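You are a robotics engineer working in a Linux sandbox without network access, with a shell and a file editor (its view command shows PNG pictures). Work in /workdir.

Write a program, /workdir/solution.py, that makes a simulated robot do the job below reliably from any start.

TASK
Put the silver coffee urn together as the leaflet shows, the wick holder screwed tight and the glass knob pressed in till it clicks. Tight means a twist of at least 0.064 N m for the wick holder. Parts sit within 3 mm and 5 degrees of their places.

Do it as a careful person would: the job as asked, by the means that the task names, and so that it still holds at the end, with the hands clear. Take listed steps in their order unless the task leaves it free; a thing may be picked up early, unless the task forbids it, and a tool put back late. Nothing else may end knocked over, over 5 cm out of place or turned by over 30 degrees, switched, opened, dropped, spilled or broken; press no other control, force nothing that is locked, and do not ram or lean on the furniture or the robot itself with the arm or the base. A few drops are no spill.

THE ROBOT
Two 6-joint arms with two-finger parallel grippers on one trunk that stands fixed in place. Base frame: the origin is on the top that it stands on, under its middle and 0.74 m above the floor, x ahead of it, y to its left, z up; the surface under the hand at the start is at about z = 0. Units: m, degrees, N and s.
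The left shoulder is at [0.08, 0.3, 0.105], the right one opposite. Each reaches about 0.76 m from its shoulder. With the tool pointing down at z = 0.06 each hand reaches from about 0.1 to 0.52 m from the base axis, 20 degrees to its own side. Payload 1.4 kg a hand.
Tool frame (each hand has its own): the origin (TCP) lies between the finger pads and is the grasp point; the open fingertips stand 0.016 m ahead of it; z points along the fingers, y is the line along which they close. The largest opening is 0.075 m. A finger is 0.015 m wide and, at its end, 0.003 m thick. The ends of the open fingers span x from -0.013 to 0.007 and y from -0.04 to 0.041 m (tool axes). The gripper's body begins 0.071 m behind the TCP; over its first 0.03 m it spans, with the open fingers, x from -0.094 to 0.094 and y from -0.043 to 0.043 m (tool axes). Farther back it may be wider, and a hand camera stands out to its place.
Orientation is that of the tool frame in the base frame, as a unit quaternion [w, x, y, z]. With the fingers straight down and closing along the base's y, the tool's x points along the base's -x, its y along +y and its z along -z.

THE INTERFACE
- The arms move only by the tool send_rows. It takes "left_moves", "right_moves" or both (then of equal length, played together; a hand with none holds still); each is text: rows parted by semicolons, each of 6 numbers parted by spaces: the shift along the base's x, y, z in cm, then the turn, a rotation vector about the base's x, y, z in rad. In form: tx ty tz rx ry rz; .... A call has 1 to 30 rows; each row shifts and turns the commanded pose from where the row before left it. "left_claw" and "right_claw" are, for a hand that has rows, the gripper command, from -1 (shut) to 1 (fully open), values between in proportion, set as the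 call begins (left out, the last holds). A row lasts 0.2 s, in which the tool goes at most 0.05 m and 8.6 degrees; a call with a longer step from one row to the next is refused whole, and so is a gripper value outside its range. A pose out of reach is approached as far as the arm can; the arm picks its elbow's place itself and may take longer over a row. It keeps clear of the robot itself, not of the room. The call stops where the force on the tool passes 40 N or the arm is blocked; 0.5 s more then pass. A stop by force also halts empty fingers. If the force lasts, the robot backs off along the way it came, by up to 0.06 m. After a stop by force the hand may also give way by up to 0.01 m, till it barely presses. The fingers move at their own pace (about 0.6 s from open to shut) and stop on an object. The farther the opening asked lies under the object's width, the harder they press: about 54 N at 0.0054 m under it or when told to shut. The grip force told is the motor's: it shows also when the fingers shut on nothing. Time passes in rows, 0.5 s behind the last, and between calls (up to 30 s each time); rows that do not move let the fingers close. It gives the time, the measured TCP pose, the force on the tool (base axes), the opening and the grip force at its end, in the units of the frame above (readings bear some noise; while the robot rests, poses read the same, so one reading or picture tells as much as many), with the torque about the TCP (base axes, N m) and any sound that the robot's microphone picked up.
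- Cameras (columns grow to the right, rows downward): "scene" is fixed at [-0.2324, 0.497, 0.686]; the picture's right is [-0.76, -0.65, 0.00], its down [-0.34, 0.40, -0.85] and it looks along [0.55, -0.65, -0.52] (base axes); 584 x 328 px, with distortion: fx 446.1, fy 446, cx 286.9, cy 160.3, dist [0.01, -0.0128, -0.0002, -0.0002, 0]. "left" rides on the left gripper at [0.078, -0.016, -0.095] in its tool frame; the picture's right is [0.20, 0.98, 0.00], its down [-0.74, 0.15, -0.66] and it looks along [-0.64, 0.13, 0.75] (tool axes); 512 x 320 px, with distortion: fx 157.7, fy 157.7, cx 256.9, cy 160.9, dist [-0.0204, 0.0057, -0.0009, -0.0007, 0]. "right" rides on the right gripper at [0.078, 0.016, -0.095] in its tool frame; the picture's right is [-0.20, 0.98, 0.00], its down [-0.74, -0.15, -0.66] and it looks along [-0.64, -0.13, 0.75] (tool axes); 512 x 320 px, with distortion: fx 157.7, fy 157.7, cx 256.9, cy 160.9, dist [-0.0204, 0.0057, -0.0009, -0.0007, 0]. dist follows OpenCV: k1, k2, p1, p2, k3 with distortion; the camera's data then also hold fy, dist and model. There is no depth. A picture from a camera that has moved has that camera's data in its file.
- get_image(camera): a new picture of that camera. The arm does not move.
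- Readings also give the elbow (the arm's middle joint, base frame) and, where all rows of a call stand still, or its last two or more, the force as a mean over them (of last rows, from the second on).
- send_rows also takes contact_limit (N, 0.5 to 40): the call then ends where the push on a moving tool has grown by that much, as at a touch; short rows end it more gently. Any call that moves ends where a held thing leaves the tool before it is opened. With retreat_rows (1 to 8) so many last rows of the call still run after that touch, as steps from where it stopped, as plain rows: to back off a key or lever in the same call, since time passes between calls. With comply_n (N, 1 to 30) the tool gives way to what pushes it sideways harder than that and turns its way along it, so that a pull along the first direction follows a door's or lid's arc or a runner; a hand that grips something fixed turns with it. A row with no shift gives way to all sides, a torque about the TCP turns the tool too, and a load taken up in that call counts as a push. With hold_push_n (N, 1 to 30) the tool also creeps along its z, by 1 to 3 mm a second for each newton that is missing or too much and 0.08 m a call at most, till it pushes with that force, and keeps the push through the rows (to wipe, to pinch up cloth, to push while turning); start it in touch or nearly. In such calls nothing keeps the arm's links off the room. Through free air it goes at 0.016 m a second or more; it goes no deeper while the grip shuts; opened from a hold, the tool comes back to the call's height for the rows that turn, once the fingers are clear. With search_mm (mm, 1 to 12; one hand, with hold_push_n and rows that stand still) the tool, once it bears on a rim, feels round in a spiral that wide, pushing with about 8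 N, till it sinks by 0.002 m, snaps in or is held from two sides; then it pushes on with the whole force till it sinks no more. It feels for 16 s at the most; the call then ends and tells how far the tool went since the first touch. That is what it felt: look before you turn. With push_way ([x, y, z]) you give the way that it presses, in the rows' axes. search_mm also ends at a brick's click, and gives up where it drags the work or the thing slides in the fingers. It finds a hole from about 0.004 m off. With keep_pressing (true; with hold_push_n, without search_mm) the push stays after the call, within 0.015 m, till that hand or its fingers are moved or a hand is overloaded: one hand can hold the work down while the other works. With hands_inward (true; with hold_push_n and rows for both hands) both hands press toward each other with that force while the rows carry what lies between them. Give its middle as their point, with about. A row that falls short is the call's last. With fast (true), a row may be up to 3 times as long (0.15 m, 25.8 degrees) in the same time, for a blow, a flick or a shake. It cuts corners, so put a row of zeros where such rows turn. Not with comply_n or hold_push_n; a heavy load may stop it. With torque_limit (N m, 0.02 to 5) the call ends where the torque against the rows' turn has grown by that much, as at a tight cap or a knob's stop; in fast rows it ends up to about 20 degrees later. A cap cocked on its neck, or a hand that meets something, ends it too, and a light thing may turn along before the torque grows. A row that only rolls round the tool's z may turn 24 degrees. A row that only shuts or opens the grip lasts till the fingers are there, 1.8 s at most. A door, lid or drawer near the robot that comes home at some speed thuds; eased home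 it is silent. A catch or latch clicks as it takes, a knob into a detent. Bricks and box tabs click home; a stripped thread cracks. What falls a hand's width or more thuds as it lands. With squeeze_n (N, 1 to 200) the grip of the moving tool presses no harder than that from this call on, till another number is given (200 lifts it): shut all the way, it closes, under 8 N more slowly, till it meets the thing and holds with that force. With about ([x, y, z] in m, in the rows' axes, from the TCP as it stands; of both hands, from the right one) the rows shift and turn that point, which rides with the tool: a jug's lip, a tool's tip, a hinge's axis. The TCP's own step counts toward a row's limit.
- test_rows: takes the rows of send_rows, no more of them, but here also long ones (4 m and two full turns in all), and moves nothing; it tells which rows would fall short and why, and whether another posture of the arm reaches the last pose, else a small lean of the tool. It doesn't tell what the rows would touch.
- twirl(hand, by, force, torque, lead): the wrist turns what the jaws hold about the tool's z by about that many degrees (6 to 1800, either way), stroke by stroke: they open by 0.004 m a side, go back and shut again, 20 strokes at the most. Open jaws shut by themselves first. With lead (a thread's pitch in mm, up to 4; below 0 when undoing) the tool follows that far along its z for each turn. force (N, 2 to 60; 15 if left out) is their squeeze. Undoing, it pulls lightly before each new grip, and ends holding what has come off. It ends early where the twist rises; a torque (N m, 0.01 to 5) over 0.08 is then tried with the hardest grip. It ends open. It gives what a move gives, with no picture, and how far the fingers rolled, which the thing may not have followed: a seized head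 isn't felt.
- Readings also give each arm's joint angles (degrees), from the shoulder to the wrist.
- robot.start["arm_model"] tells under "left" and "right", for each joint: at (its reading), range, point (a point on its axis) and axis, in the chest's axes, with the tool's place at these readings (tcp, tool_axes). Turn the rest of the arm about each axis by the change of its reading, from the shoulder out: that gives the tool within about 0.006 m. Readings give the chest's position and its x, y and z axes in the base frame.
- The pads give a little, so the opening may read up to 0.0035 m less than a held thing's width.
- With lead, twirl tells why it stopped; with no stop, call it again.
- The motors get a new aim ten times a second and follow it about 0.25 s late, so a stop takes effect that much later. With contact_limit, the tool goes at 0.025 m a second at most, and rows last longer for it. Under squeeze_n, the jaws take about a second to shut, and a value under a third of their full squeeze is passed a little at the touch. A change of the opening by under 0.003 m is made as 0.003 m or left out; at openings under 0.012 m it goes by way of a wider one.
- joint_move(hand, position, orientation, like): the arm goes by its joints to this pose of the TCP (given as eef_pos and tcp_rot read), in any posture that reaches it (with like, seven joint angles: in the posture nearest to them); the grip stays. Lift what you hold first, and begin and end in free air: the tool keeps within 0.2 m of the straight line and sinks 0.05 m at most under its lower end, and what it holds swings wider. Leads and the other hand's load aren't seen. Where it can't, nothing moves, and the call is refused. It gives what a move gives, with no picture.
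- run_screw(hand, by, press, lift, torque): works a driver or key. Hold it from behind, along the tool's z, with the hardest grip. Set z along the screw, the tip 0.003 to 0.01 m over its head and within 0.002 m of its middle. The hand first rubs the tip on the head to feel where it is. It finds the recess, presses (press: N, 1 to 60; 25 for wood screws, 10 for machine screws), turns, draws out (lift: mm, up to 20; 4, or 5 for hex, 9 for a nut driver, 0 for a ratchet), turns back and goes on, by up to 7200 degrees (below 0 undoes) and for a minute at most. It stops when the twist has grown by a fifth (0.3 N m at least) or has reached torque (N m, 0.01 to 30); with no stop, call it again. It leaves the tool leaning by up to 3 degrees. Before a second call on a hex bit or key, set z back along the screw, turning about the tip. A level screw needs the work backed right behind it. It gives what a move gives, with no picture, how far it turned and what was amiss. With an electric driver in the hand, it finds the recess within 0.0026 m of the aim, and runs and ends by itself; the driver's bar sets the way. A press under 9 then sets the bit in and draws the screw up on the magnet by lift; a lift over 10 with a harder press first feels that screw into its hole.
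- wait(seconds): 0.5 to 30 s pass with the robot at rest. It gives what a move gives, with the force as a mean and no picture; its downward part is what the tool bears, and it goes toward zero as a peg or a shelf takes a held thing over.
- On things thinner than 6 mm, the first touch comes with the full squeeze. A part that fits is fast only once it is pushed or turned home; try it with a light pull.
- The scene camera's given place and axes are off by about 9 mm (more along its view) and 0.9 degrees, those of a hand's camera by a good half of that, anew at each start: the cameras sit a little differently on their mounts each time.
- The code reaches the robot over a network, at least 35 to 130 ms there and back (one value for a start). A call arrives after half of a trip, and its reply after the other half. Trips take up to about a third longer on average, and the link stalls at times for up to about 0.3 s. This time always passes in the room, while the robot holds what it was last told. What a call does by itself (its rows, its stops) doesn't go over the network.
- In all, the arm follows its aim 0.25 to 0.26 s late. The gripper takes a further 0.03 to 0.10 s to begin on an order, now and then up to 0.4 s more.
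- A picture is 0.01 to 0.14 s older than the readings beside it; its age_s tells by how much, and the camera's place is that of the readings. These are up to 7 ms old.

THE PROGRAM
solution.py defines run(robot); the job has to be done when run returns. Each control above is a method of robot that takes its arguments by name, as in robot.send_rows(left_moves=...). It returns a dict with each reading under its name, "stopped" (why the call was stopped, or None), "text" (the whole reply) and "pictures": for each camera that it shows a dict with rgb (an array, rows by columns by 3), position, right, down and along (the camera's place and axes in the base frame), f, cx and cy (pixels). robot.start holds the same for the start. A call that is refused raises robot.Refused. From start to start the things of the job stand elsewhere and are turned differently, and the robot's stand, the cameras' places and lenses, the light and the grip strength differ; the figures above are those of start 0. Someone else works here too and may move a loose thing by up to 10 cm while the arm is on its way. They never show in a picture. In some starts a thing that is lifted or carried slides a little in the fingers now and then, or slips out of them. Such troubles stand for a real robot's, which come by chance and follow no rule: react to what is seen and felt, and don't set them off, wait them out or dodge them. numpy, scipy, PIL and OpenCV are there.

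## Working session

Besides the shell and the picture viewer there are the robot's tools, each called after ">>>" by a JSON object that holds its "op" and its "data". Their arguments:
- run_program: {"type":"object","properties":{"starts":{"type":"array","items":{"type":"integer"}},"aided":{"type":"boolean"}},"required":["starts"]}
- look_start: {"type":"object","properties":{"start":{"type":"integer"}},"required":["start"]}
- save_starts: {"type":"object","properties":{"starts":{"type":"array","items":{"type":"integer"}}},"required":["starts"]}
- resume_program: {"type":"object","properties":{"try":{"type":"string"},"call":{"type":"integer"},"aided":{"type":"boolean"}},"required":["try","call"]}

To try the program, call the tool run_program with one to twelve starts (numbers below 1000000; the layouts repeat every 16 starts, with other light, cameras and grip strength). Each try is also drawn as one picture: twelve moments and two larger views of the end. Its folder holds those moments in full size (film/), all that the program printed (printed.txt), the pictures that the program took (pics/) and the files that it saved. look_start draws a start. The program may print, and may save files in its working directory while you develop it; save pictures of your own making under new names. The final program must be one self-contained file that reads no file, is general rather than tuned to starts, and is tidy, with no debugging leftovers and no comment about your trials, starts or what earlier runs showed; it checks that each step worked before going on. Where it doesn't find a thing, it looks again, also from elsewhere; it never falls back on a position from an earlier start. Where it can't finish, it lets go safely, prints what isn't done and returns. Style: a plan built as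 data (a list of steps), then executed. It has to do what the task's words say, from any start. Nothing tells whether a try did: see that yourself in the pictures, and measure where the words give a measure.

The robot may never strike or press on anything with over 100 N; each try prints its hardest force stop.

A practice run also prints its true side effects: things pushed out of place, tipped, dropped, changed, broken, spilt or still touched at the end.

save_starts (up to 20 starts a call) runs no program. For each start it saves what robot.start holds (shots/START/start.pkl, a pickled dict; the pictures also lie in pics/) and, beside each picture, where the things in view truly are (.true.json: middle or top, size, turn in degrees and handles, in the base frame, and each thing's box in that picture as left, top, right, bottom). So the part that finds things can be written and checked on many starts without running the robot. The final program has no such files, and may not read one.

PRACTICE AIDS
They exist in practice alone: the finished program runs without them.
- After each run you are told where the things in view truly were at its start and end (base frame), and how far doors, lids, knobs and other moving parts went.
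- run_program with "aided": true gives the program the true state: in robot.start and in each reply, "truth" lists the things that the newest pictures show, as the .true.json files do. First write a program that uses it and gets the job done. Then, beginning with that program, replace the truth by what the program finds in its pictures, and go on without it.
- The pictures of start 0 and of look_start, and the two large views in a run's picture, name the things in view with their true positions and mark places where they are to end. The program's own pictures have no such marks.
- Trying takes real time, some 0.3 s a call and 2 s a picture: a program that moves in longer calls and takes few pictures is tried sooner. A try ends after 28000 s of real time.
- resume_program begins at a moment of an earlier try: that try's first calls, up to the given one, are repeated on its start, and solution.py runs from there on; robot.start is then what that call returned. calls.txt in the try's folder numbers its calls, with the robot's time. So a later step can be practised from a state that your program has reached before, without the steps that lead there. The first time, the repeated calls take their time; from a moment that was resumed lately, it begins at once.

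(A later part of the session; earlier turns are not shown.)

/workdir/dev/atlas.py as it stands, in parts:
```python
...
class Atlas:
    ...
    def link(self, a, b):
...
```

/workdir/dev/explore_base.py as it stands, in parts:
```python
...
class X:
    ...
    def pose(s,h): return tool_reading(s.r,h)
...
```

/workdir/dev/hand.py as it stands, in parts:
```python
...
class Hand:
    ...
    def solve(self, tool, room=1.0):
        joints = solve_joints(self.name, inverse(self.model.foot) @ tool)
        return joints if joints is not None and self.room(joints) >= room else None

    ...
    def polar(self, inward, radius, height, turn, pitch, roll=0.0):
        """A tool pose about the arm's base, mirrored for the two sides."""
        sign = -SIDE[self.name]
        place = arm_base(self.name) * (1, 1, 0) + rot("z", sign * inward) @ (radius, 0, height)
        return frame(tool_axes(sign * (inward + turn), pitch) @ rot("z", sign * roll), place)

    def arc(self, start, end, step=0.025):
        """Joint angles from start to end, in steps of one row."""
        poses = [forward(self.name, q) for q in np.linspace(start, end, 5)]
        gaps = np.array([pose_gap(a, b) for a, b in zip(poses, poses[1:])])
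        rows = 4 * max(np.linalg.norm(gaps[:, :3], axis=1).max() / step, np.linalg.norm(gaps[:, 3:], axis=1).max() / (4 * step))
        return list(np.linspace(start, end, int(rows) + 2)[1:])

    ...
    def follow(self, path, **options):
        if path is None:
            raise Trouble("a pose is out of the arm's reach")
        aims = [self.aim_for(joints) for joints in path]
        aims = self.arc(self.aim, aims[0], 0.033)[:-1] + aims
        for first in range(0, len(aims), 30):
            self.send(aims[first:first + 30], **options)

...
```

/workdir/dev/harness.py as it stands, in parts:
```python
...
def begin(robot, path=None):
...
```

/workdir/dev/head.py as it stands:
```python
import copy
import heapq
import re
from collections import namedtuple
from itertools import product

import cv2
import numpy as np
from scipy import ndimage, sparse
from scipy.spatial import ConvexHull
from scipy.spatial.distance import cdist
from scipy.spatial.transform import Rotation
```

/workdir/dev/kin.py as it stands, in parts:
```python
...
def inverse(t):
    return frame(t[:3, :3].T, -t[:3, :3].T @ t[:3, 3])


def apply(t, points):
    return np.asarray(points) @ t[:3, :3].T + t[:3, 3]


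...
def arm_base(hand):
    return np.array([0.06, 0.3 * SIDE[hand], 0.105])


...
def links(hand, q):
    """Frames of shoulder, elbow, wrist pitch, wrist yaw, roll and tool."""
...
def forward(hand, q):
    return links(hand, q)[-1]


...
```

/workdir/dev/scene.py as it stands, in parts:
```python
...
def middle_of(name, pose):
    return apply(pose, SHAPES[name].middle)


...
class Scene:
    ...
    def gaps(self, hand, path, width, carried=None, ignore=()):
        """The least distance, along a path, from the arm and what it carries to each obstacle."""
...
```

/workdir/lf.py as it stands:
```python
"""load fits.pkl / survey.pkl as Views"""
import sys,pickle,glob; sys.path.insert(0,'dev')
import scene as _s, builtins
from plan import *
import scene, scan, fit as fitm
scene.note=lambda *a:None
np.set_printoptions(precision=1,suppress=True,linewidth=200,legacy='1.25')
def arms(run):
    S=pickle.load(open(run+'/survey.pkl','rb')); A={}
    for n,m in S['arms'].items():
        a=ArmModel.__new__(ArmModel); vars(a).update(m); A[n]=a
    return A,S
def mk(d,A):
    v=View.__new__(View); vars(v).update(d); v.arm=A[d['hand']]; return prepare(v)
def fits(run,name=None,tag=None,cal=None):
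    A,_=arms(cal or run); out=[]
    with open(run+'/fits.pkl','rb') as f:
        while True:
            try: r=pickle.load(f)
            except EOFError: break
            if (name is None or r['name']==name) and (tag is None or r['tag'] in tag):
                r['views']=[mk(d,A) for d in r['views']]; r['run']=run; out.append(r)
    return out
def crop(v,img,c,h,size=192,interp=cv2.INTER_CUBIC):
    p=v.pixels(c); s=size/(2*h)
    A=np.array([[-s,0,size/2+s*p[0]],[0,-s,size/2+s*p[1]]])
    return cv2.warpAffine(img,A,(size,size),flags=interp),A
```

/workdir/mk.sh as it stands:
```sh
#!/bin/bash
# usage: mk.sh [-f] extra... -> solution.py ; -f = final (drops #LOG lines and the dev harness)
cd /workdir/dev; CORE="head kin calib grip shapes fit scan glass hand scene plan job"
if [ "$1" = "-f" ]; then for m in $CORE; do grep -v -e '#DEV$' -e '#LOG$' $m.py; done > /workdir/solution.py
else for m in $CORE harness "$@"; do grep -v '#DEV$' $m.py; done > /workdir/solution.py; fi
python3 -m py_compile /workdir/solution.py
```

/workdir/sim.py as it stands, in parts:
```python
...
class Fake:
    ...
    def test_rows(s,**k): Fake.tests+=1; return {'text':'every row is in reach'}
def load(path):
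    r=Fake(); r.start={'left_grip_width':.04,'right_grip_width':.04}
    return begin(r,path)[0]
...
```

```bash
cd /workdir; for r in 76 70; do echo == $r; awk '/CHECKPOINT place lid/{f=1} f' runs/023_start$r/log.txt | grep -v "   gap\|^\S* \S* N \|held\|hover\|base\|CHECKP" | cut -c1-215 | head -52; done
```

```text
== 76
[706 720s] inspect knob score 0.72 [45. 51.] at [ 124.9 -225.1 -2.4] tilt 0.0 moved [ 0.5 -0.2 0. ] [ 0. -0. 0.] true@706 [ 127. -226. 14.] yaw -125.0 tilt 53
[750 734s] KNOB tilt 0 bearing 0 score 0.938 lead 0.000 [ 124.4 -225.7 10.5] dist [168.4 138.9 167.9 167.3 139.2] true@750 [ 127. -226. 14.] yaw -125.0 tilt 53
[752 734s] grasp knob right 26.6 pitch -35 [ 20.5 10.4 135.3 67.4 11.6 -17. ]
[763 750s] placing knob 11.74 tilt 75 [ 359.1 -128.5 15.1] [ 39.9 -3.3 136.1 13.9 -23.9 -31.8]
[789 764s]  gap [ 0.1 -0.3 7.2] lag [-0.6 -0.7 -0.5] F [-0.4, 0.5, -0.8] T [-0.02, 0.03, 0.02] w 0.0279
[790 767s]  gap [-0.4 -0.2 1.7] lag [-1. -0.6 -1. ] F [0.8, 0.3, 0.2] T [-0.02, 0.03, -0.03] w 0.0279
[791 770s]  gap [ 0. -0.2 -1.9] lag [-0.6 -0.6 0.4] F [0.1, -0.1, 0.9] T [-0.06, 0.07, 0.01] w 0.0279
[792 773s]  gap [ 0.3 -0.2 -2.1] lag [-0.3 -0.6 5.3] F [-0.9, -1.1, 3.0] T [-0.09, 0.1, 0.02] w 0.0279
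[795 776s] TRIAL tumbled
[803 782s] inspect knob score 0.50 [36. 33.] at [ 355. -131.5 13.3] tilt 75.9 moved [-4.7 -2.9 -0.6] [-0. -0. -0.] true@803 [ 342. -135. 22.] yaw -106.0 tilt 53
[833 803s] KNOB tilt 54 bearing -140 score 0.855 lead 0.006 [ 339.8 -133.6 16.8] dist [136.8 61.6 61.6 60.8 65.1] true@833 [ 342. -135. 22.] yaw -106.0 tilt 53
[834 803s] grasp knob right 26.6 pitch -15 [ 34.8 -9.6 144.2 5.2 -1.8 23.4]
[846 820s] placing knob 15.05 tilt 55 [248.7 -60. 11.7] [ 52. -17.6 148.3 9.2 -0.2 -0.1]
[850 828s]  gap [ 0.2 -0.2 7.2] lag [-0.3 -0.9 -0.6] F [-0.4, -0.5, -0.4] T [-0.02, -0.03, -0.01] w 0.0269
[851 831s]  gap [-0.3 -0.4 1. ] lag [-0.8 -1. -1.8] F [-0.4, -1.1, -1.7] T [0.01, -0.02, 0.01] w 0.0269
[852 834s]  gap [ 0.7 0.6 -0.5] lag [ 0.2 -0.1 1.8] F [-0.2, -0.8, 2.3] T [-0.06, 0.07, 0.02] w 0.0269
[853 837s]  gap [ 2. 3.1 -0.8] lag [1.5 2.4 6.6] F [-0.6, -2.5, 4.3] T [-0.07, 0.07, 0.02] w 0.0269
[856 840s] TRIAL tumbled
[864 847s] inspect knob score 0.54 [40. 36.] at [248.7 -55. 11.6] tilt 56.3 moved [-2.3 1.4 -0. ] [ 0. -0. -0.] true@864 [244. -64. 22.] yaw -108.0 tilt 53
[891 864s] KNOB tilt 54 bearing -130 score 0.893 lead 0.008 [242.2 -63.3 18.6] dist [ 63.2 64.4 66.2 87.9 168.2] true@891 [244. -64. 22.] yaw -108.0 tilt 53
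[895 864s] grasp knob right 26.6 pitch -15 [ 53.5 -15.4 146.7 9.7 -2.2 -2.7]
[904 878s] placing knob 0.63 tilt 0 [241.9 -68.7 5.4] [ 45.3 29.7 92.5 71.4 5.8 -22.8]
[910 889s]  gap [-0.3 -0.1 6.7] lag [ 0. 0. -0.8] F [-0.3, -0.7, 0.4] T [-0.01, -0.04, 0.05] w 0.0252
[911 892s]  gap [-0.9 -0.3 1.4] lag [-0.6 -0.2 -1.1] F [0.4, 0.1, 0.7] T [-0.02, 0.03, 0.0] w 0.0252
[912 895s]  gap [-1.1 -0.3 -0.6] lag [-0.8 -0.2 1.9] F [-0.4, -0.3, -2.6] T [0.04, 0.04, -0.08] w 0.0252
[913 898s]  gap [-0.9 -0.4 -1.1] lag [-0.7 -0.3 6.4] F [-1.9, -2.6, 2.9] T [0.08, -0.09, 0.0] w 0.0252
[916 901s] TRIAL stood up
[924 907s] inspect knob score 0.74 [50. 51.] at [242.3 -68.2 5.8] tilt 0.2 moved [1.7 0.7 1.1] [-0. 0. 0.] true@924 [245. -69. 22.] yaw -144.0 tilt 0
[948 922s] KNOB tilt 0 bearing 0 score 0.922 lead 0.032 [243. -68.1 17.8] dist [167.7 89.6 63.7 66.1 63.7] true@948 [245. -69. 22.] yaw -144.0 tilt 0
[949 922s] grasp knob right 26.6 pitch 45 [ 69.3 -3.6 136.3 27.6 -41.5 -61.8]
[953 928s] TROUBLE trial the knob is not where it was
[964 937s] inspect knob score 0.72 [49. 49.] at [242.4 -68.4 6. ] tilt 0.0 moved [-0.6 -0.3 1.7] [-0. -0. 0.] true@964 [245. -69. 22.] yaw -144.0 tilt 0
[988 952s] KNOB tilt 0 bearing 0 score 0.917 lead 0.030 [243.2 -68.4 18. ] dist [169.4 88. 64.2 66.5 64.9] true@988 [245. -69. 22.] yaw -144.0 tilt 0
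[994 952s] grasp knob right 26.6 pitch 25 [ 52.1 -4.9 132.3 27.5 -0.9 -1.8]
[1006 970s] placing knob 0.67 tilt 0 [231.4 83.7 172.2] [66. 21. 62.6 71.2 0.4 1. ]
[1041 989s]  gap [-0.4 0.1 8.5] lag [-0.4 -0.3 -0.9] F [-0.2, 2.0, 1.5] T [0.02, 0.03, 0.0] w 0.0252
[1042 992s]  gap [-0. 0.6 3.3] lag [-0. 0.2 -1.1] F [0.1, -1.2, -1.4] T [0.05, 0.01, 0.02] w 0.0252
[1043 995s]  gap [-0.7 -0.4 -0.7] lag [-0.7 -0.8 -0.2] F [-0.7, -1.7, -3.0] T [0.0, -0.02, 0.05] w 0.0252
[1044 998s]  gap [ 0.4 0.3 -5.6] lag [ 0.4 -0.2 -0. ] F [0.0, 0.9, 0.2] T [0.01, 0.01, -0.01] w 0.0252
[1045 1001s]  gap [ 0.3 0.8 -5.8] lag [0.3 0.3 4.8] F [0.9, 0.5, 2.8] T [-0.09, 0.03, 0.02] w 0.0252
[1045 1001s] LEFT knob [0. 0. 0.] -5.8
[1056 1009s]  free 0.48 tilt 1.2, seated 0.37
[1056 1009s] inspect knob score 0.48 [32. 53.] at [230. 82.7 169.5] tilt 1.2 moved [-2.2 -2.2 3.1] [-0. 0. 0.] true@1056 [231. 82. 187.] yaw -127.0 tilt 0
[1056 1009s] SEAT knob [-1.5 -1.1 -2.4] tilt 1.8 true@1056 [231. 82. 187.] yaw -127.0 tilt 0 | true@1056 [231. 82. 162.] yaw -148.0 tilt 0
[1064 1029s]  gap [-0.8 0.1 0.9] lag [-0.8 -0.1 0.9] F [2.8, 5.7, 6.4] T [-0.08, -0.01, 0.03] w 0.0
[1065 1032s]  gap [-0. 0.1 0.2] lag [-0.1 -0.2 5.2] F [-1.1, -2.0, -0.3] T [0.03, -0.02, 0.0] w 0.0
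[1065 1032s] TOUCH 0.2 [66.1 16.2 67.4 65.4 -0.2 -0.1] 30.0
[1066 1033s]  gap [-0.6 -0.1 -0.3] lag [ 3.2 7.4 15.4] F [-0.4, 0.3, 3.6] T [0.01, -0.03, -0.01] w 0.0
[1067 1034s]  gap [-1. -0.1 -0.7] lag [ 5.8 13.5 26.2] F [0.6, -0.3, 7.0] T [0.02, 0.0, 0.05] w 0.0
[1068 1035s]  gap [-1.6 -0.4 -1.4] lag [ 7.6 20. 36.1] F [-0.7, -2.1, 7.9] T [0.02, 0.04, 0.08] w 0.0
[1069 1036s]  gap [-1.6 -1.2 -2.2] lag [11.4 25.8 45.3] F [-1.4, -0.8, 10.2] T [0.05, -0.06, 0.03] w 0.0
[1070 1036s]  !! None {'heard': 'snap'} 
== 70
[717 780s] inspect knob score 0.59 [48. 34.] at [ 438.1 -175.2 -11.6] tilt 0.0 moved [ 0.1 -0.9 -1.5] [-0. 0. -0.] true@717 [ 430. -177. 14.] yaw -91.0 tilt 90
[744 797s] KNOB tilt 90 bearing 0 score 0.807 lead 0.023 [ 437.3 -174.5 5.5] dist [164.4 135.8 101.4 98.3 85.4] true@744 [ 430. -177. 14.] yaw -91.0 tilt 90
[748 797s] grasp knob right 26.6 pitch 95 [ 16.9 35.6 82.6 57.3 -1.4 -16.9]
[761 820s] placing knob 11.67 tilt 45 [262.7 -46.2 9.9] [ 34.3 26.6 102.1 72.6 46.6 117.9]
[765 834s]  gap [1.4 0.5 7.1] lag [ 1.5 -0.3 -0.5] F [2.2, 0.0, 0.9] T [0.0, 0.01, 0.05] w 0.0255
[766 836s]  gap [-0.2 -0. 2.1] lag [-0.2 -0.9 -0.5] F [-0.2, -0.5, -1.2] T [0.04, -0.03, 0.01] w 0.0255
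[767 840s]  gap [-0.1 0.5 -1.6] lag [-0.1 -0.3 0.7] F [-2.2, -1.6, -0.4] T [0.05, 0.0, 0.02] w 0.0255
[768 842s]  gap [-0.3 1.1 -1.6] lag [-0.4 0.2 5.7] F [1.2, -0.5, 2.8] T [-0.06, 0.02, 0.01] w 0.0255
[771 846s] TRIAL stood up
[781 854s] inspect knob score 0.05 [3. 7.] at [261. -45.8 9.6] tilt 44.3 moved [-1.1 -0.8 1. ] [-0. -0. 0.] true@781 [185. 75. 14.] yaw 112.0 tilt 90
[781 854s] search knob False [0.11, 0.13] 0.53 0.12 [245.6 57.9 -6.9] 0.0
[781 854s] search knob True [0.11, 0.13] 0.53 0.12 [245.6 57.9 -6.9] 0.0
[798 868s] search knob False [0.62, 0.73, 0.74, 0.18, 0.1] 1.0 0.74 [193.4 80.7 -6.1] 0.0
[1023 905s] inspect knob score 0.35 [25. 30.] at [194.8 75.7 -6.6] tilt 0.0 moved [ 1.3 -5. -0.5] [-0. 0. 0.] true@1023 [185. 75. 14.] yaw 112.0 tilt 90
[1023 905s] search knob False [0.43, 0.42, 0.08, 0.0] 1.0 0.43 [195.2 76.1 -2.2] 0.0
[1023 905s] search knob True [0.43, 0.42, 0.08, 0.0] 1.0 0.43 [195.2 76.1 -2.2] 0.0
[1033 913s] inspect knob score 0.44 [31. 34.] at [193.1 75.7 -1.9] tilt 0.0 moved [-2.1 -0.4 0.2] [0. 0. 0.] true@1033 [185. 75. 14.] yaw 112.0 tilt 90
[1033 913s] search knob False [0.48, 0.44, 0.18, 0.21] 1.0 0.48 [193.2 76.1 -6.6] 0.0
[1033 913s] search knob True [0.48, 0.44, 0.18, 0.21] 1.0 0.48 [193.2 76.1 -6.6] 0.0
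[1471 963s]  !! None {'left hand out of reach, approached as far as the arm can': "row 1 (row 1: the arm would meet the robot's body; short by 0.008 m and 5.0 degrees)"} 
[1471 963s] TROUBLE trial the left arm has stopped: out of reach
[1484 973s] inspect knob score 0.39 [30. 29.] at [193.6 75.5 -1.1] tilt 0.0 moved [ 0.5 -0.2 0.8] [ 0. -0. 0.] true@1484 [185. 75. 14.] yaw 112.0 tilt 90
[1484 973s] search knob False [0.43, 0.37, 0.21, 0.09] 1.0 0.43 [193.3 75.6 -5.5] 0.0
[1484 973s] search knob True [0.43, 0.37, 0.21, 0.09] 1.0 0.43 [193.3 75.6 -5.5] 0.0
[1508 986s]  !! None {'left hand out of reach, approached as far as the arm can': "row 3 (row 3: the arm would meet the robot's body; short by 0.007 m and 4.0 degrees)"} 
[1508 986s] TROUBLE trial the left arm has stopped: out of reach
[1518 994s] inspect knob score 0.38 [29. 33.] at [193.2 75.5 0.5] tilt 0.0 moved [-0.4 0.1 1.6] [0. 0. 0.] true@1518 [185. 75. 14.] yaw 112.0 tilt 90
[1518 994s] search knob False [0.44, 0.38, 0.15, 0.15] 1.0 0.45 [193. 75.8 -6.1] 0.0
[1518 994s] search knob True [0.44, 0.38, 0.15, 0.15] 1.0 0.45 [193. 75.8 -6.1] 0.0
[1993 1000s] TROUBLE trial the left arm has no clear way
[2016 1056s] inspect knob score 0.39 [28. 30.] at [193.3 75.9 -1.6] tilt 0.0 moved [ 0.2 0.4 -2. ] [ 0. -0. 0.] true@2016 [185. 75. 14.] yaw 112.0 tilt 90
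[2016 1056s] search knob False [0.46, 0.39, 0.12, 0.14] 1.0 0.46 [193.2 76.2 -5.8] 0.0
[2016 1056s] search knob True [0.46, 0.39, 0.12, 0.14] 1.0 0.46 [193.2 76.2 -5.8] 0.0
[2042 1071s]  !! None {'left hand out of reach, approached as far as the arm can': "row 3 (row 3: the arm would meet the robot's body; short by 0.008 m and 4.0 degrees)"} 
[2042 1071s] TROUBLE place knob the left arm has stopped: out of reach
[2043 1071s]   true@2043 [185. 75. 14.] yaw 112.0 tilt 90
[2053 1079s] inspect knob score 0.36 [27. 29.] at [193.3 75.6 -0.8] tilt 0.0 moved [-0. -0.3 0.8] [ 0. -0. 0.] true@2053 [185. 75. 14.] yaw 112.0 tilt 90
[2053 1079s] search knob False [0.4, 0.39, 0.17, 0.14, 0.06] 1.0 0.4 [193.2 76.1 -6.8] 0.0
[2053 1079s] search knob True [0.4, 0.39, 0.17, 0.14, 0.06] 1.0 0.4 [193.2 76.1 -6.8] 0.0
[2522 1133s]  !! None {'left hand out of reach, approached as far as the arm can': "row 7 (row 7: the arm would meet the robot's body; short by 0.003 m and 2.0 degrees)"} 
[2522 1133s] TROUBLE place knob the left arm has stopped: out of reach
[2523 1133s]   true@2523 [185. 75. 14.] yaw 112.0 tilt 90
[2535 1144s] inspect knob score 0.38 [30. 31.] at [192.6 75.4 1.3] tilt 0.0 moved [-0.7 -0.2 2.1] [ 0. -0. 0.] true@2535 [185. 75. 14.] yaw 112.0 tilt 90
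[2535 1144s] search knob False [0.43, 0.38, 0.15, 0.16] 1.0 0.43 [192.3 75.7 -5.3] 0.0
[2535 1144s] search knob True [0.43, 0.38, 0.15, 0.16] 1.0 0.43 [192.3 75.7 -5.3] 0.0
[2555 1157s]  !! None {'left hand out of reach, approached as far as the arm can': "row 3 (row 3: the arm would meet the robot's body; short by 0.003 m and 4.0 degrees)"} 
[2555 1157s] TROUBLE place knob the left arm has stopped: out of reach
[2556 1157s]   true@2556 [185. 75. 14.] yaw 112.0 tilt 90
[2566 1164s] inspect knob score 0.42 [33. 28.] at [193.5 76.1 -1.6] tilt 0.0 moved [ 0.9 0.7 -2.9] [ 0. -0. 0.] true@2566 [185. 75. 14.] yaw 112.0 tilt 90
[2566 1164s] search knob False [0.42, 0.41, 0.17, 0.15, 0.01] 1.0 0.42 [193.5 76.1 -1.7] 0.0
[2566 1164s] search knob True [0.42, 0.41, 0.17, 0.15, 0.01] 1.0 0.42 [193.5 76.1 -1.7] 0.0
[3042 1171s] TROUBLE place knob the left arm has no clear way
```

```bash
cd /workdir && awk '/994 952s/{f=1} f' runs/023_start76/log.txt | grep "held\|hover\|base\|SEAT\|insp" | cut -c1-170; cat > s6.py <<'EOF'
from sim import *
run='runs/023_start70'; job=load(sorted(__import__('glob').glob(run+'/ck_2*.pkl'))[0]); h=job.link.hands['left']
C={}
with open(run+'/calls.pkl','rb') as f:
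    while True:
        try: r=pickle.load(f); C[r['call']]=r
        except EOFError: break
for c in (1471,1508,2042,2522,2555):
    q=C[c]['aim']; m=C[c]['motors']; print(c,q,m,'tcp',forward('left',q)[:3,3]*1000,'wrist',links('left',q)[3][:3,3]*1000, job.scene.gaps(h,[q],.075)[:3]*1000)
EOF
python3 s6.py
```

```text
[1001 964s] hover knob score 0.39 [39.] at [243. -67.9 4.7] tilt 0.0 moved [-0.2 0.5 0.2] [-0. -0. 0.] true@1001 [245. -69. 22.] yaw -144.0 tilt 0
[1005 970s] held knob score 0.26 [26.] at [ 5.5 -0.5 28.6] tilt 154.9 moved [-0.5 -0.5 3.9] [-0. -0. 0.] 
[1036 977s] held knob score 0.22 [22.] at [ 4.6 -0.2 28.7] tilt 154.9 moved [-0.9 0.2 0.1] [ 0. 0. -0.] 
[1036 977s] base lid score 0.71 [71.] at [230.4 84.2 144. ] tilt 1.1 moved [-0.5 0.6 -0.2] [ 0.4 0.2 -0. ] true@1036 [231. 83. 162.] yaw -148.0 tilt 0
[1038 980s] held knob score 0.27 [27.] at [ 6. -0.4 28.7] tilt 154.9 moved [0.5 0. 0.2] [-0. -0. 0.] 
[1038 980s] base lid score 0.75 [75.] at [230.7 83.6 143.9] tilt 1.1 moved [ 0.2 -0.5 -0.1] [ 0.2 0.3 -0. ] true@1038 [231. 83. 162.] yaw -148.0 tilt 0
[1056 1009s] inspect knob score 0.48 [32. 53.] at [230. 82.7 169.5] tilt 1.2 moved [-2.2 -2.2 3.1] [-0. 0. 0.] true@1056 [231. 82. 187.] yaw -127.0 tilt 0
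[1056 1009s] SEAT knob [-1.5 -1.1 -2.4] tilt 1.8 true@1056 [231. 82. 187.] yaw -127.0 tilt 0 | true@1056 [231. 82. 162.] yaw -148.0 tilt 0
[1080 1045s] inspect knob score 0.32 [37. 20.] at [229.9 82.2 168.6] tilt 1.2 moved [-0. -0.5 -0.9] [-0. 0. 0.] true@1080 [231. 82. 186.] yaw -128.0 tilt 0
[1080 1045s] SEAT knob [-1.5 -1.7 -3.3] tilt 1.8 true@1080 [231. 82. 186.] yaw -128.0 tilt 0 | true@1080 [231. 82. 162.] yaw -148.0 tilt 0
1471 [-47.8 -63.1 167.3  17.8 -11.1  -3.7] [-58.3 -53.2 158.3  22.5  -1.6  -6.2] tcp [182.9 121.   59.5] wrist [126.9 226.3 183.5] [40.5 23.5 60. ]
1508 [-63.2 -48.9 158.4  22.1  15.   17.9] [-66.9 -42.2 156.7  20.   21.6  23.1] tcp [186.9 115.2  63.7] wrist [117.4 186.4 204. ] [60.  49.6 60. ]
2042 [-62.8 -49.2 158.2  23.   14.5  18.4] [-65.9 -42.2 155.8  21.8  20.9  24.1] tcp [186.1 116.6  63.9] wrist [117.8 187.6 205. ] [60.  48.7 60. ]
2522 [-57.4 -53.9 159.7  20.7  -2.6  -7.4] [-58.8 -52.3 158.3  22.1  -1.7  -7.9] tcp [180.  108.6  73.3] wrist [123.6 200.4 207.4] [51.7 30.8 60. ]
2555 [-58.2 -48.8 160.4  16.4   0.3   6.4] [-64.6 -40.4 156.4  18.4  16.2  20.3] tcp [179.8  99.3  62. ] wrist [128.3 189.9 198.9] [60.  45.8 60. ]
```

View /workdir/runs/023_start70/film.png

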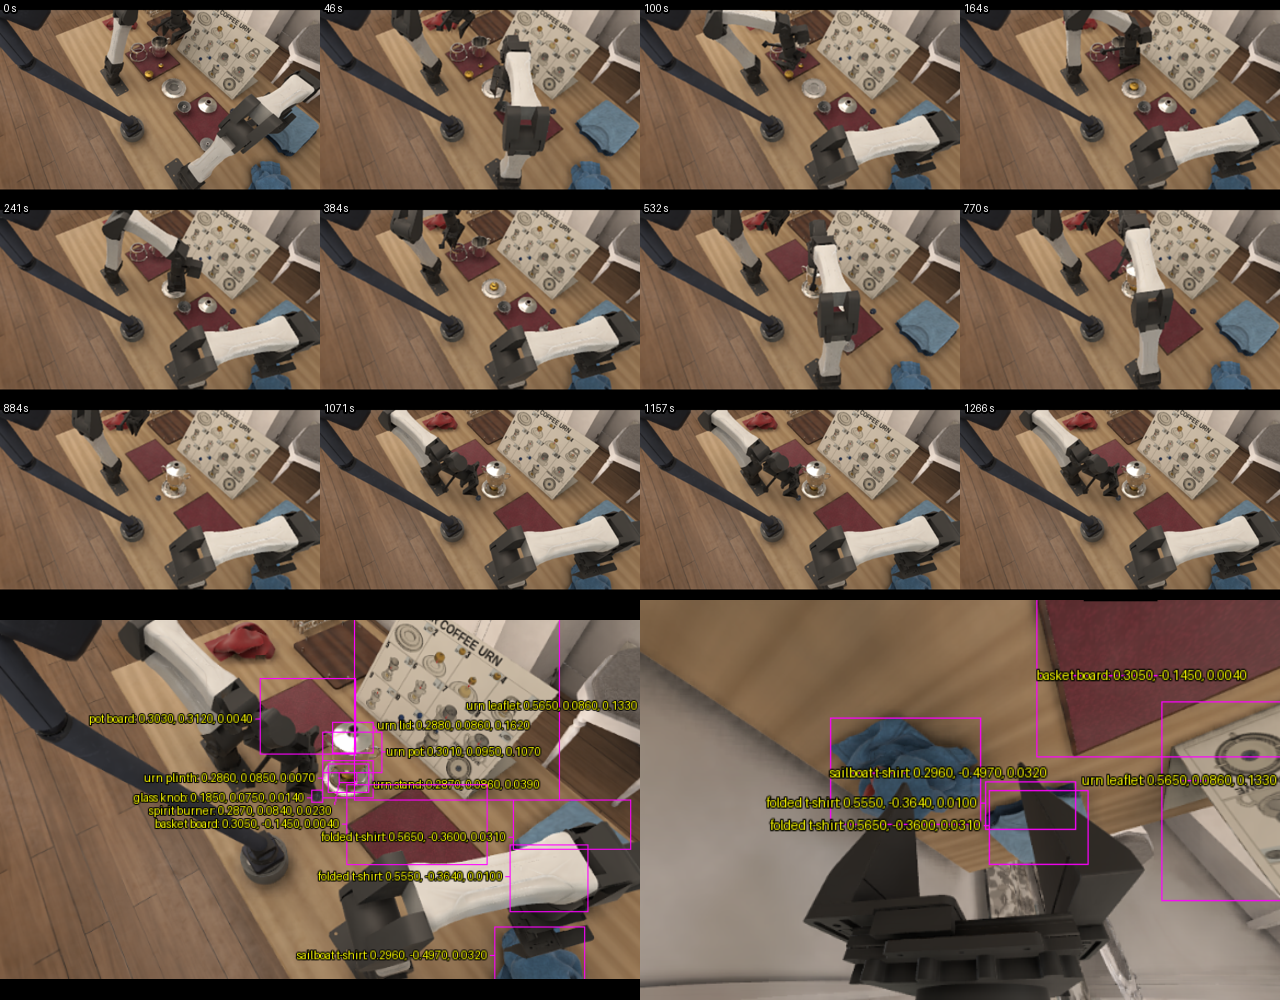

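```bash
cd /workdir && cat > k7.py <<'EOF'
from lf import *
rows=[]
for run in ('runs/023_start76','runs/023_start70'):
    for r in fits(run,'knob',('study',)):
        rows.append([crop(v,v.rgb,apply(inverse(v.pose),middle_of('knob',r['pose'])),0.024*v.focal[0]/np.linalg.norm(v.pose[:3,3]-middle_of('knob',r['pose'])),150)[0] for v in r['views']])
ex=[]
for r in fits('runs/023_start76','knob',('inspect','held','hover')):
    if r['call']>1000:
        for v in r['views']:
            eye=v.arm.mount if r['tag']=='held' else v.pose; c=apply(inverse(eye),middle_of('knob',r['pose'])); ex.append(crop(v,v.rgb,c,0.024*v.focal[0]/np.linalg.norm(c),150)[0])
ex+= [np.zeros((150,150,3),np.uint8)]*(18-len(ex))
im=np.vstack([np.hstack(r+ex[3*k:3*k+3]) for k,r in enumerate(rows)]); cv2.imwrite('v/a.png',im[...,::-1])
EOF
python3 k7.py; cat > dev/x8.py <<'EOF'
def run(robot):
    job, _ = begin(robot); rng = np.random.default_rng(int(robot.start['left_eef_pos'][0] * 1e5) + int(robot.start['pictures']['left']['f'] * 1000)); out = []
    for hand in job.hands:
        hand.follow(hand.arc(hand.joints, hand.solve(hand.polar(-20, 0.25, 0.17, 0, 5), -5)))
    while len(out) < 1100:
        hand = job.hands[len(out) % 2]
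        tool = hand.polar(rng.uniform(-30, 100), rng.uniform(0.06, 0.36), rng.uniform(0.02, 0.26), rng.uniform(-100, 100), rng.uniform(-35, 58))
        q = hand.solve(tool, 3)
        if q is None: continue
        wrist = links(hand.name, q)[3][:3, 3]
        if np.linalg.norm((wrist - arm_base(hand.name))[:2]) > 0.2 and np.hypot(*wrist[:2]) > 0.2 and np.hypot(*tool[:2, 3]) > 0.16 and rng.random() < 0.9: continue
        aims = np.linspace(hand.aim, q, 8)[1:]
        try: text = robot.test_rows(**hand.rows(aims)[0])['text']
        except Exception as e: text = 'refused ' + str(e)
        out.append((hand.name, q, text))
    pickle.dump(out, open('probe.pkl', 'wb'))
EOF
./mk.sh x8
```

```text
(no output)
```

View /workdir/v/a.png

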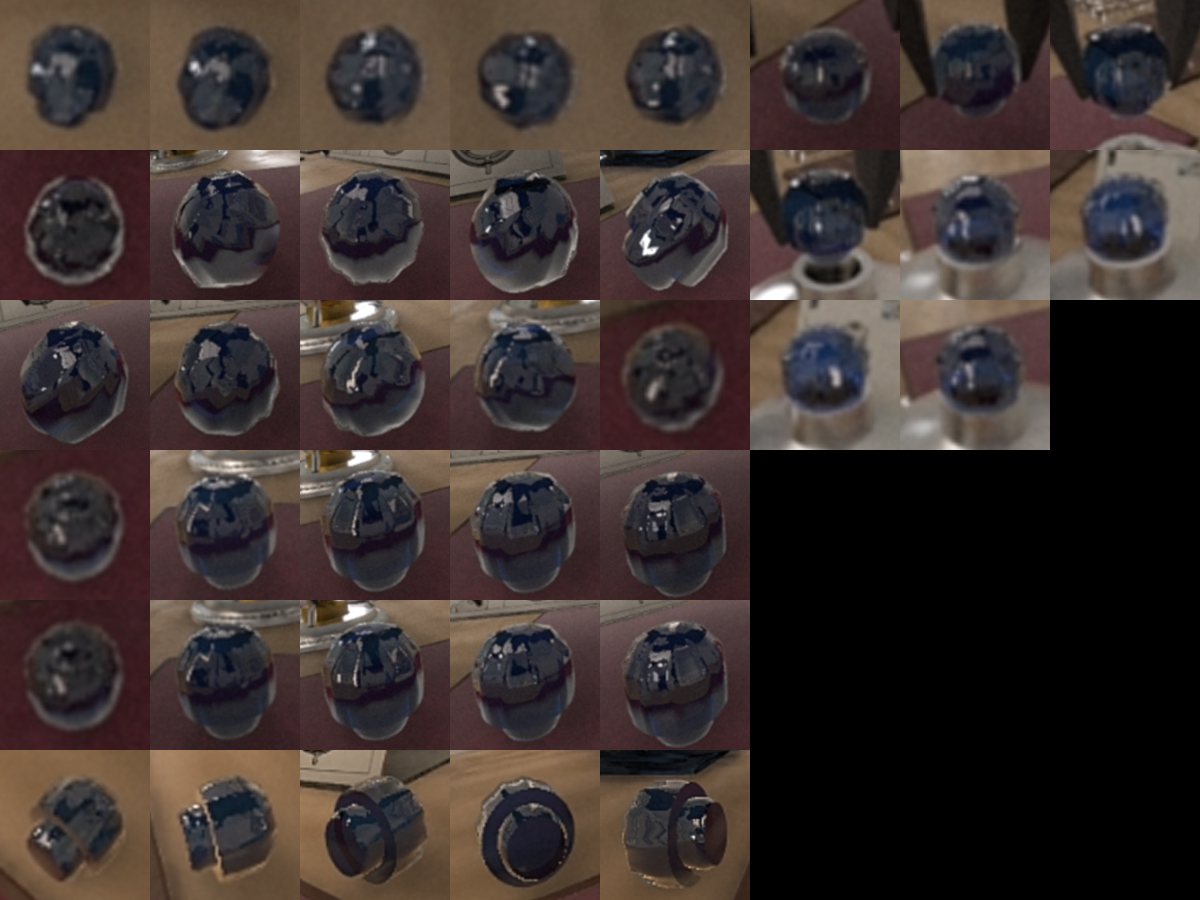

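>>> {"op": "run_program", "data": {"starts": [67], "aided": true}}

```text
start 67: the program ran to its end; ended at 119 s after 1102 calls; force stops 0; side effects: none; picture: runs/024_start67/film.png
truly, at the start (base frame, m): urn plinth middle [0.262, 0.094, 0.007], turned -22.0 degrees; spirit burner middle [0.229, 0.235, 0.023], turned -18.0 degrees; urn stand middle [0.208, 0.345, 0.039], turned 100.0 degrees; urn pot middle [0.36, 0.336, 0.052], turned -180.0 degrees; pump stem middle [0.37, -0.23, 0.053], turned -90.0 degrees; coffee basket middle [0.249, -0.1, 0.024], turned -81.0 degrees; spreader plate middle [0.253, -0.199, 0.015], turned 14.0 degrees; urn lid middle [0.355, -0.085, 0.025], turned -90.0 degrees; wick holder middle [0.321, 0.216, 0.019], turned -166.0 degrees; glass knob middle [0.328, -0.161, 0.022], turned 34.0 degrees; pot board middle [0.305, 0.315, 0.004], turned -90.0 degrees; folded t-shirt middle [0.565, -0.36, 0.031], turned 91.0 degrees; folded t-shirt middle [0.555, -0.364, 0.01], turned 89.0 degrees; basket board middle [0.305, -0.145, 0.004], turned -90.0 degrees; sailboat t-shirt middle [0.296, -0.497, 0.032], its own corners (two of the hem, then the upper outer ends) [[0.3, -0.576, 0.001], [0.292, -0.504, 0.001], [0.394, -0.448, 0.001], [0.219, -0.552, 0.001]], the middle of its top edge [0.318, -0.413, 0.005], 21% lying open; napkin holder middle [0.558, 0.47, 0.011], turned -90.0 degrees
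truly, at the end (base frame, m): urn plinth middle [0.262, 0.094, 0.007], turned -22.0 degrees; spirit burner middle [0.229, 0.235, 0.023], turned -18.0 degrees; urn stand middle [0.208, 0.345, 0.039], turned 100.0 degrees; urn pot middle [0.36, 0.336, 0.052], turned -180.0 degrees; pump stem middle [0.37, -0.23, 0.053], turned -90.0 degrees; coffee basket middle [0.249, -0.1, 0.024], turned -81.0 degrees; spreader plate middle [0.253, -0.199, 0.015], turned 14.0 degrees; urn lid middle [0.355, -0.085, 0.025], turned -90.0 degrees; wick holder middle [0.321, 0.216, 0.019], turned -166.0 degrees; glass knob middle [0.328, -0.161, 0.022], turned 34.0 degrees; pot board middle [0.305, 0.315, 0.004], turned -90.0 degrees; sailboat t-shirt middle [0.296, -0.497, 0.032], its own corners (two of the hem, then the upper outer ends) [[0.3, -0.576, 0.001], [0.292, -0.504, 0.001], [0.394, -0.448, 0.001], [0.219, -0.552, 0.001]], the middle of its top edge [0.318, -0.413, 0.005], 21% lying open; basket board middle [0.305, -0.145, 0.004], turned -90.0 degrees; folded t-shirt middle [0.565, -0.36, 0.031], turned 91.0 degrees; folded t-shirt middle [0.555, -0.364, 0.01], turned 89.0 degrees; red napkin middle [0.315, 0.664, 0.022], its own corners [[0.302, 0.645, 0.001], [0.382, 0.598, 0.009], [0.361, 0.674, 0.041], [0.213, 0.762, 0.001]], 22% lying open
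```

```bash
cd /workdir && wc -l head.py kin.py calib.py grip.py shapes.py fit.py scan.py glass.py hand.py scene.py plan.py job.py && cat mk.sh
```

```text
0 totalwc: head.py: No such file or directory
wc: kin.py: No such file or directory
wc: calib.py: No such file or directory
wc: grip.py: No such file or directory
wc: shapes.py: No such file or directory
wc: fit.py: No such file or directory
wc: scan.py: No such file or directory
wc: glass.py: No such file or directory
wc: hand.py: No such file or directory
wc: scene.py: No such file or directory
wc: plan.py: No such file or directory
wc: job.py: No such file or directory
```

```bash
cd /workdir && cat head.py kin.py hand.py
```

```text
cat: head.py: No such file or directory
cat: kin.py: No such file or directory
cat: hand.py: No such file or directory
```

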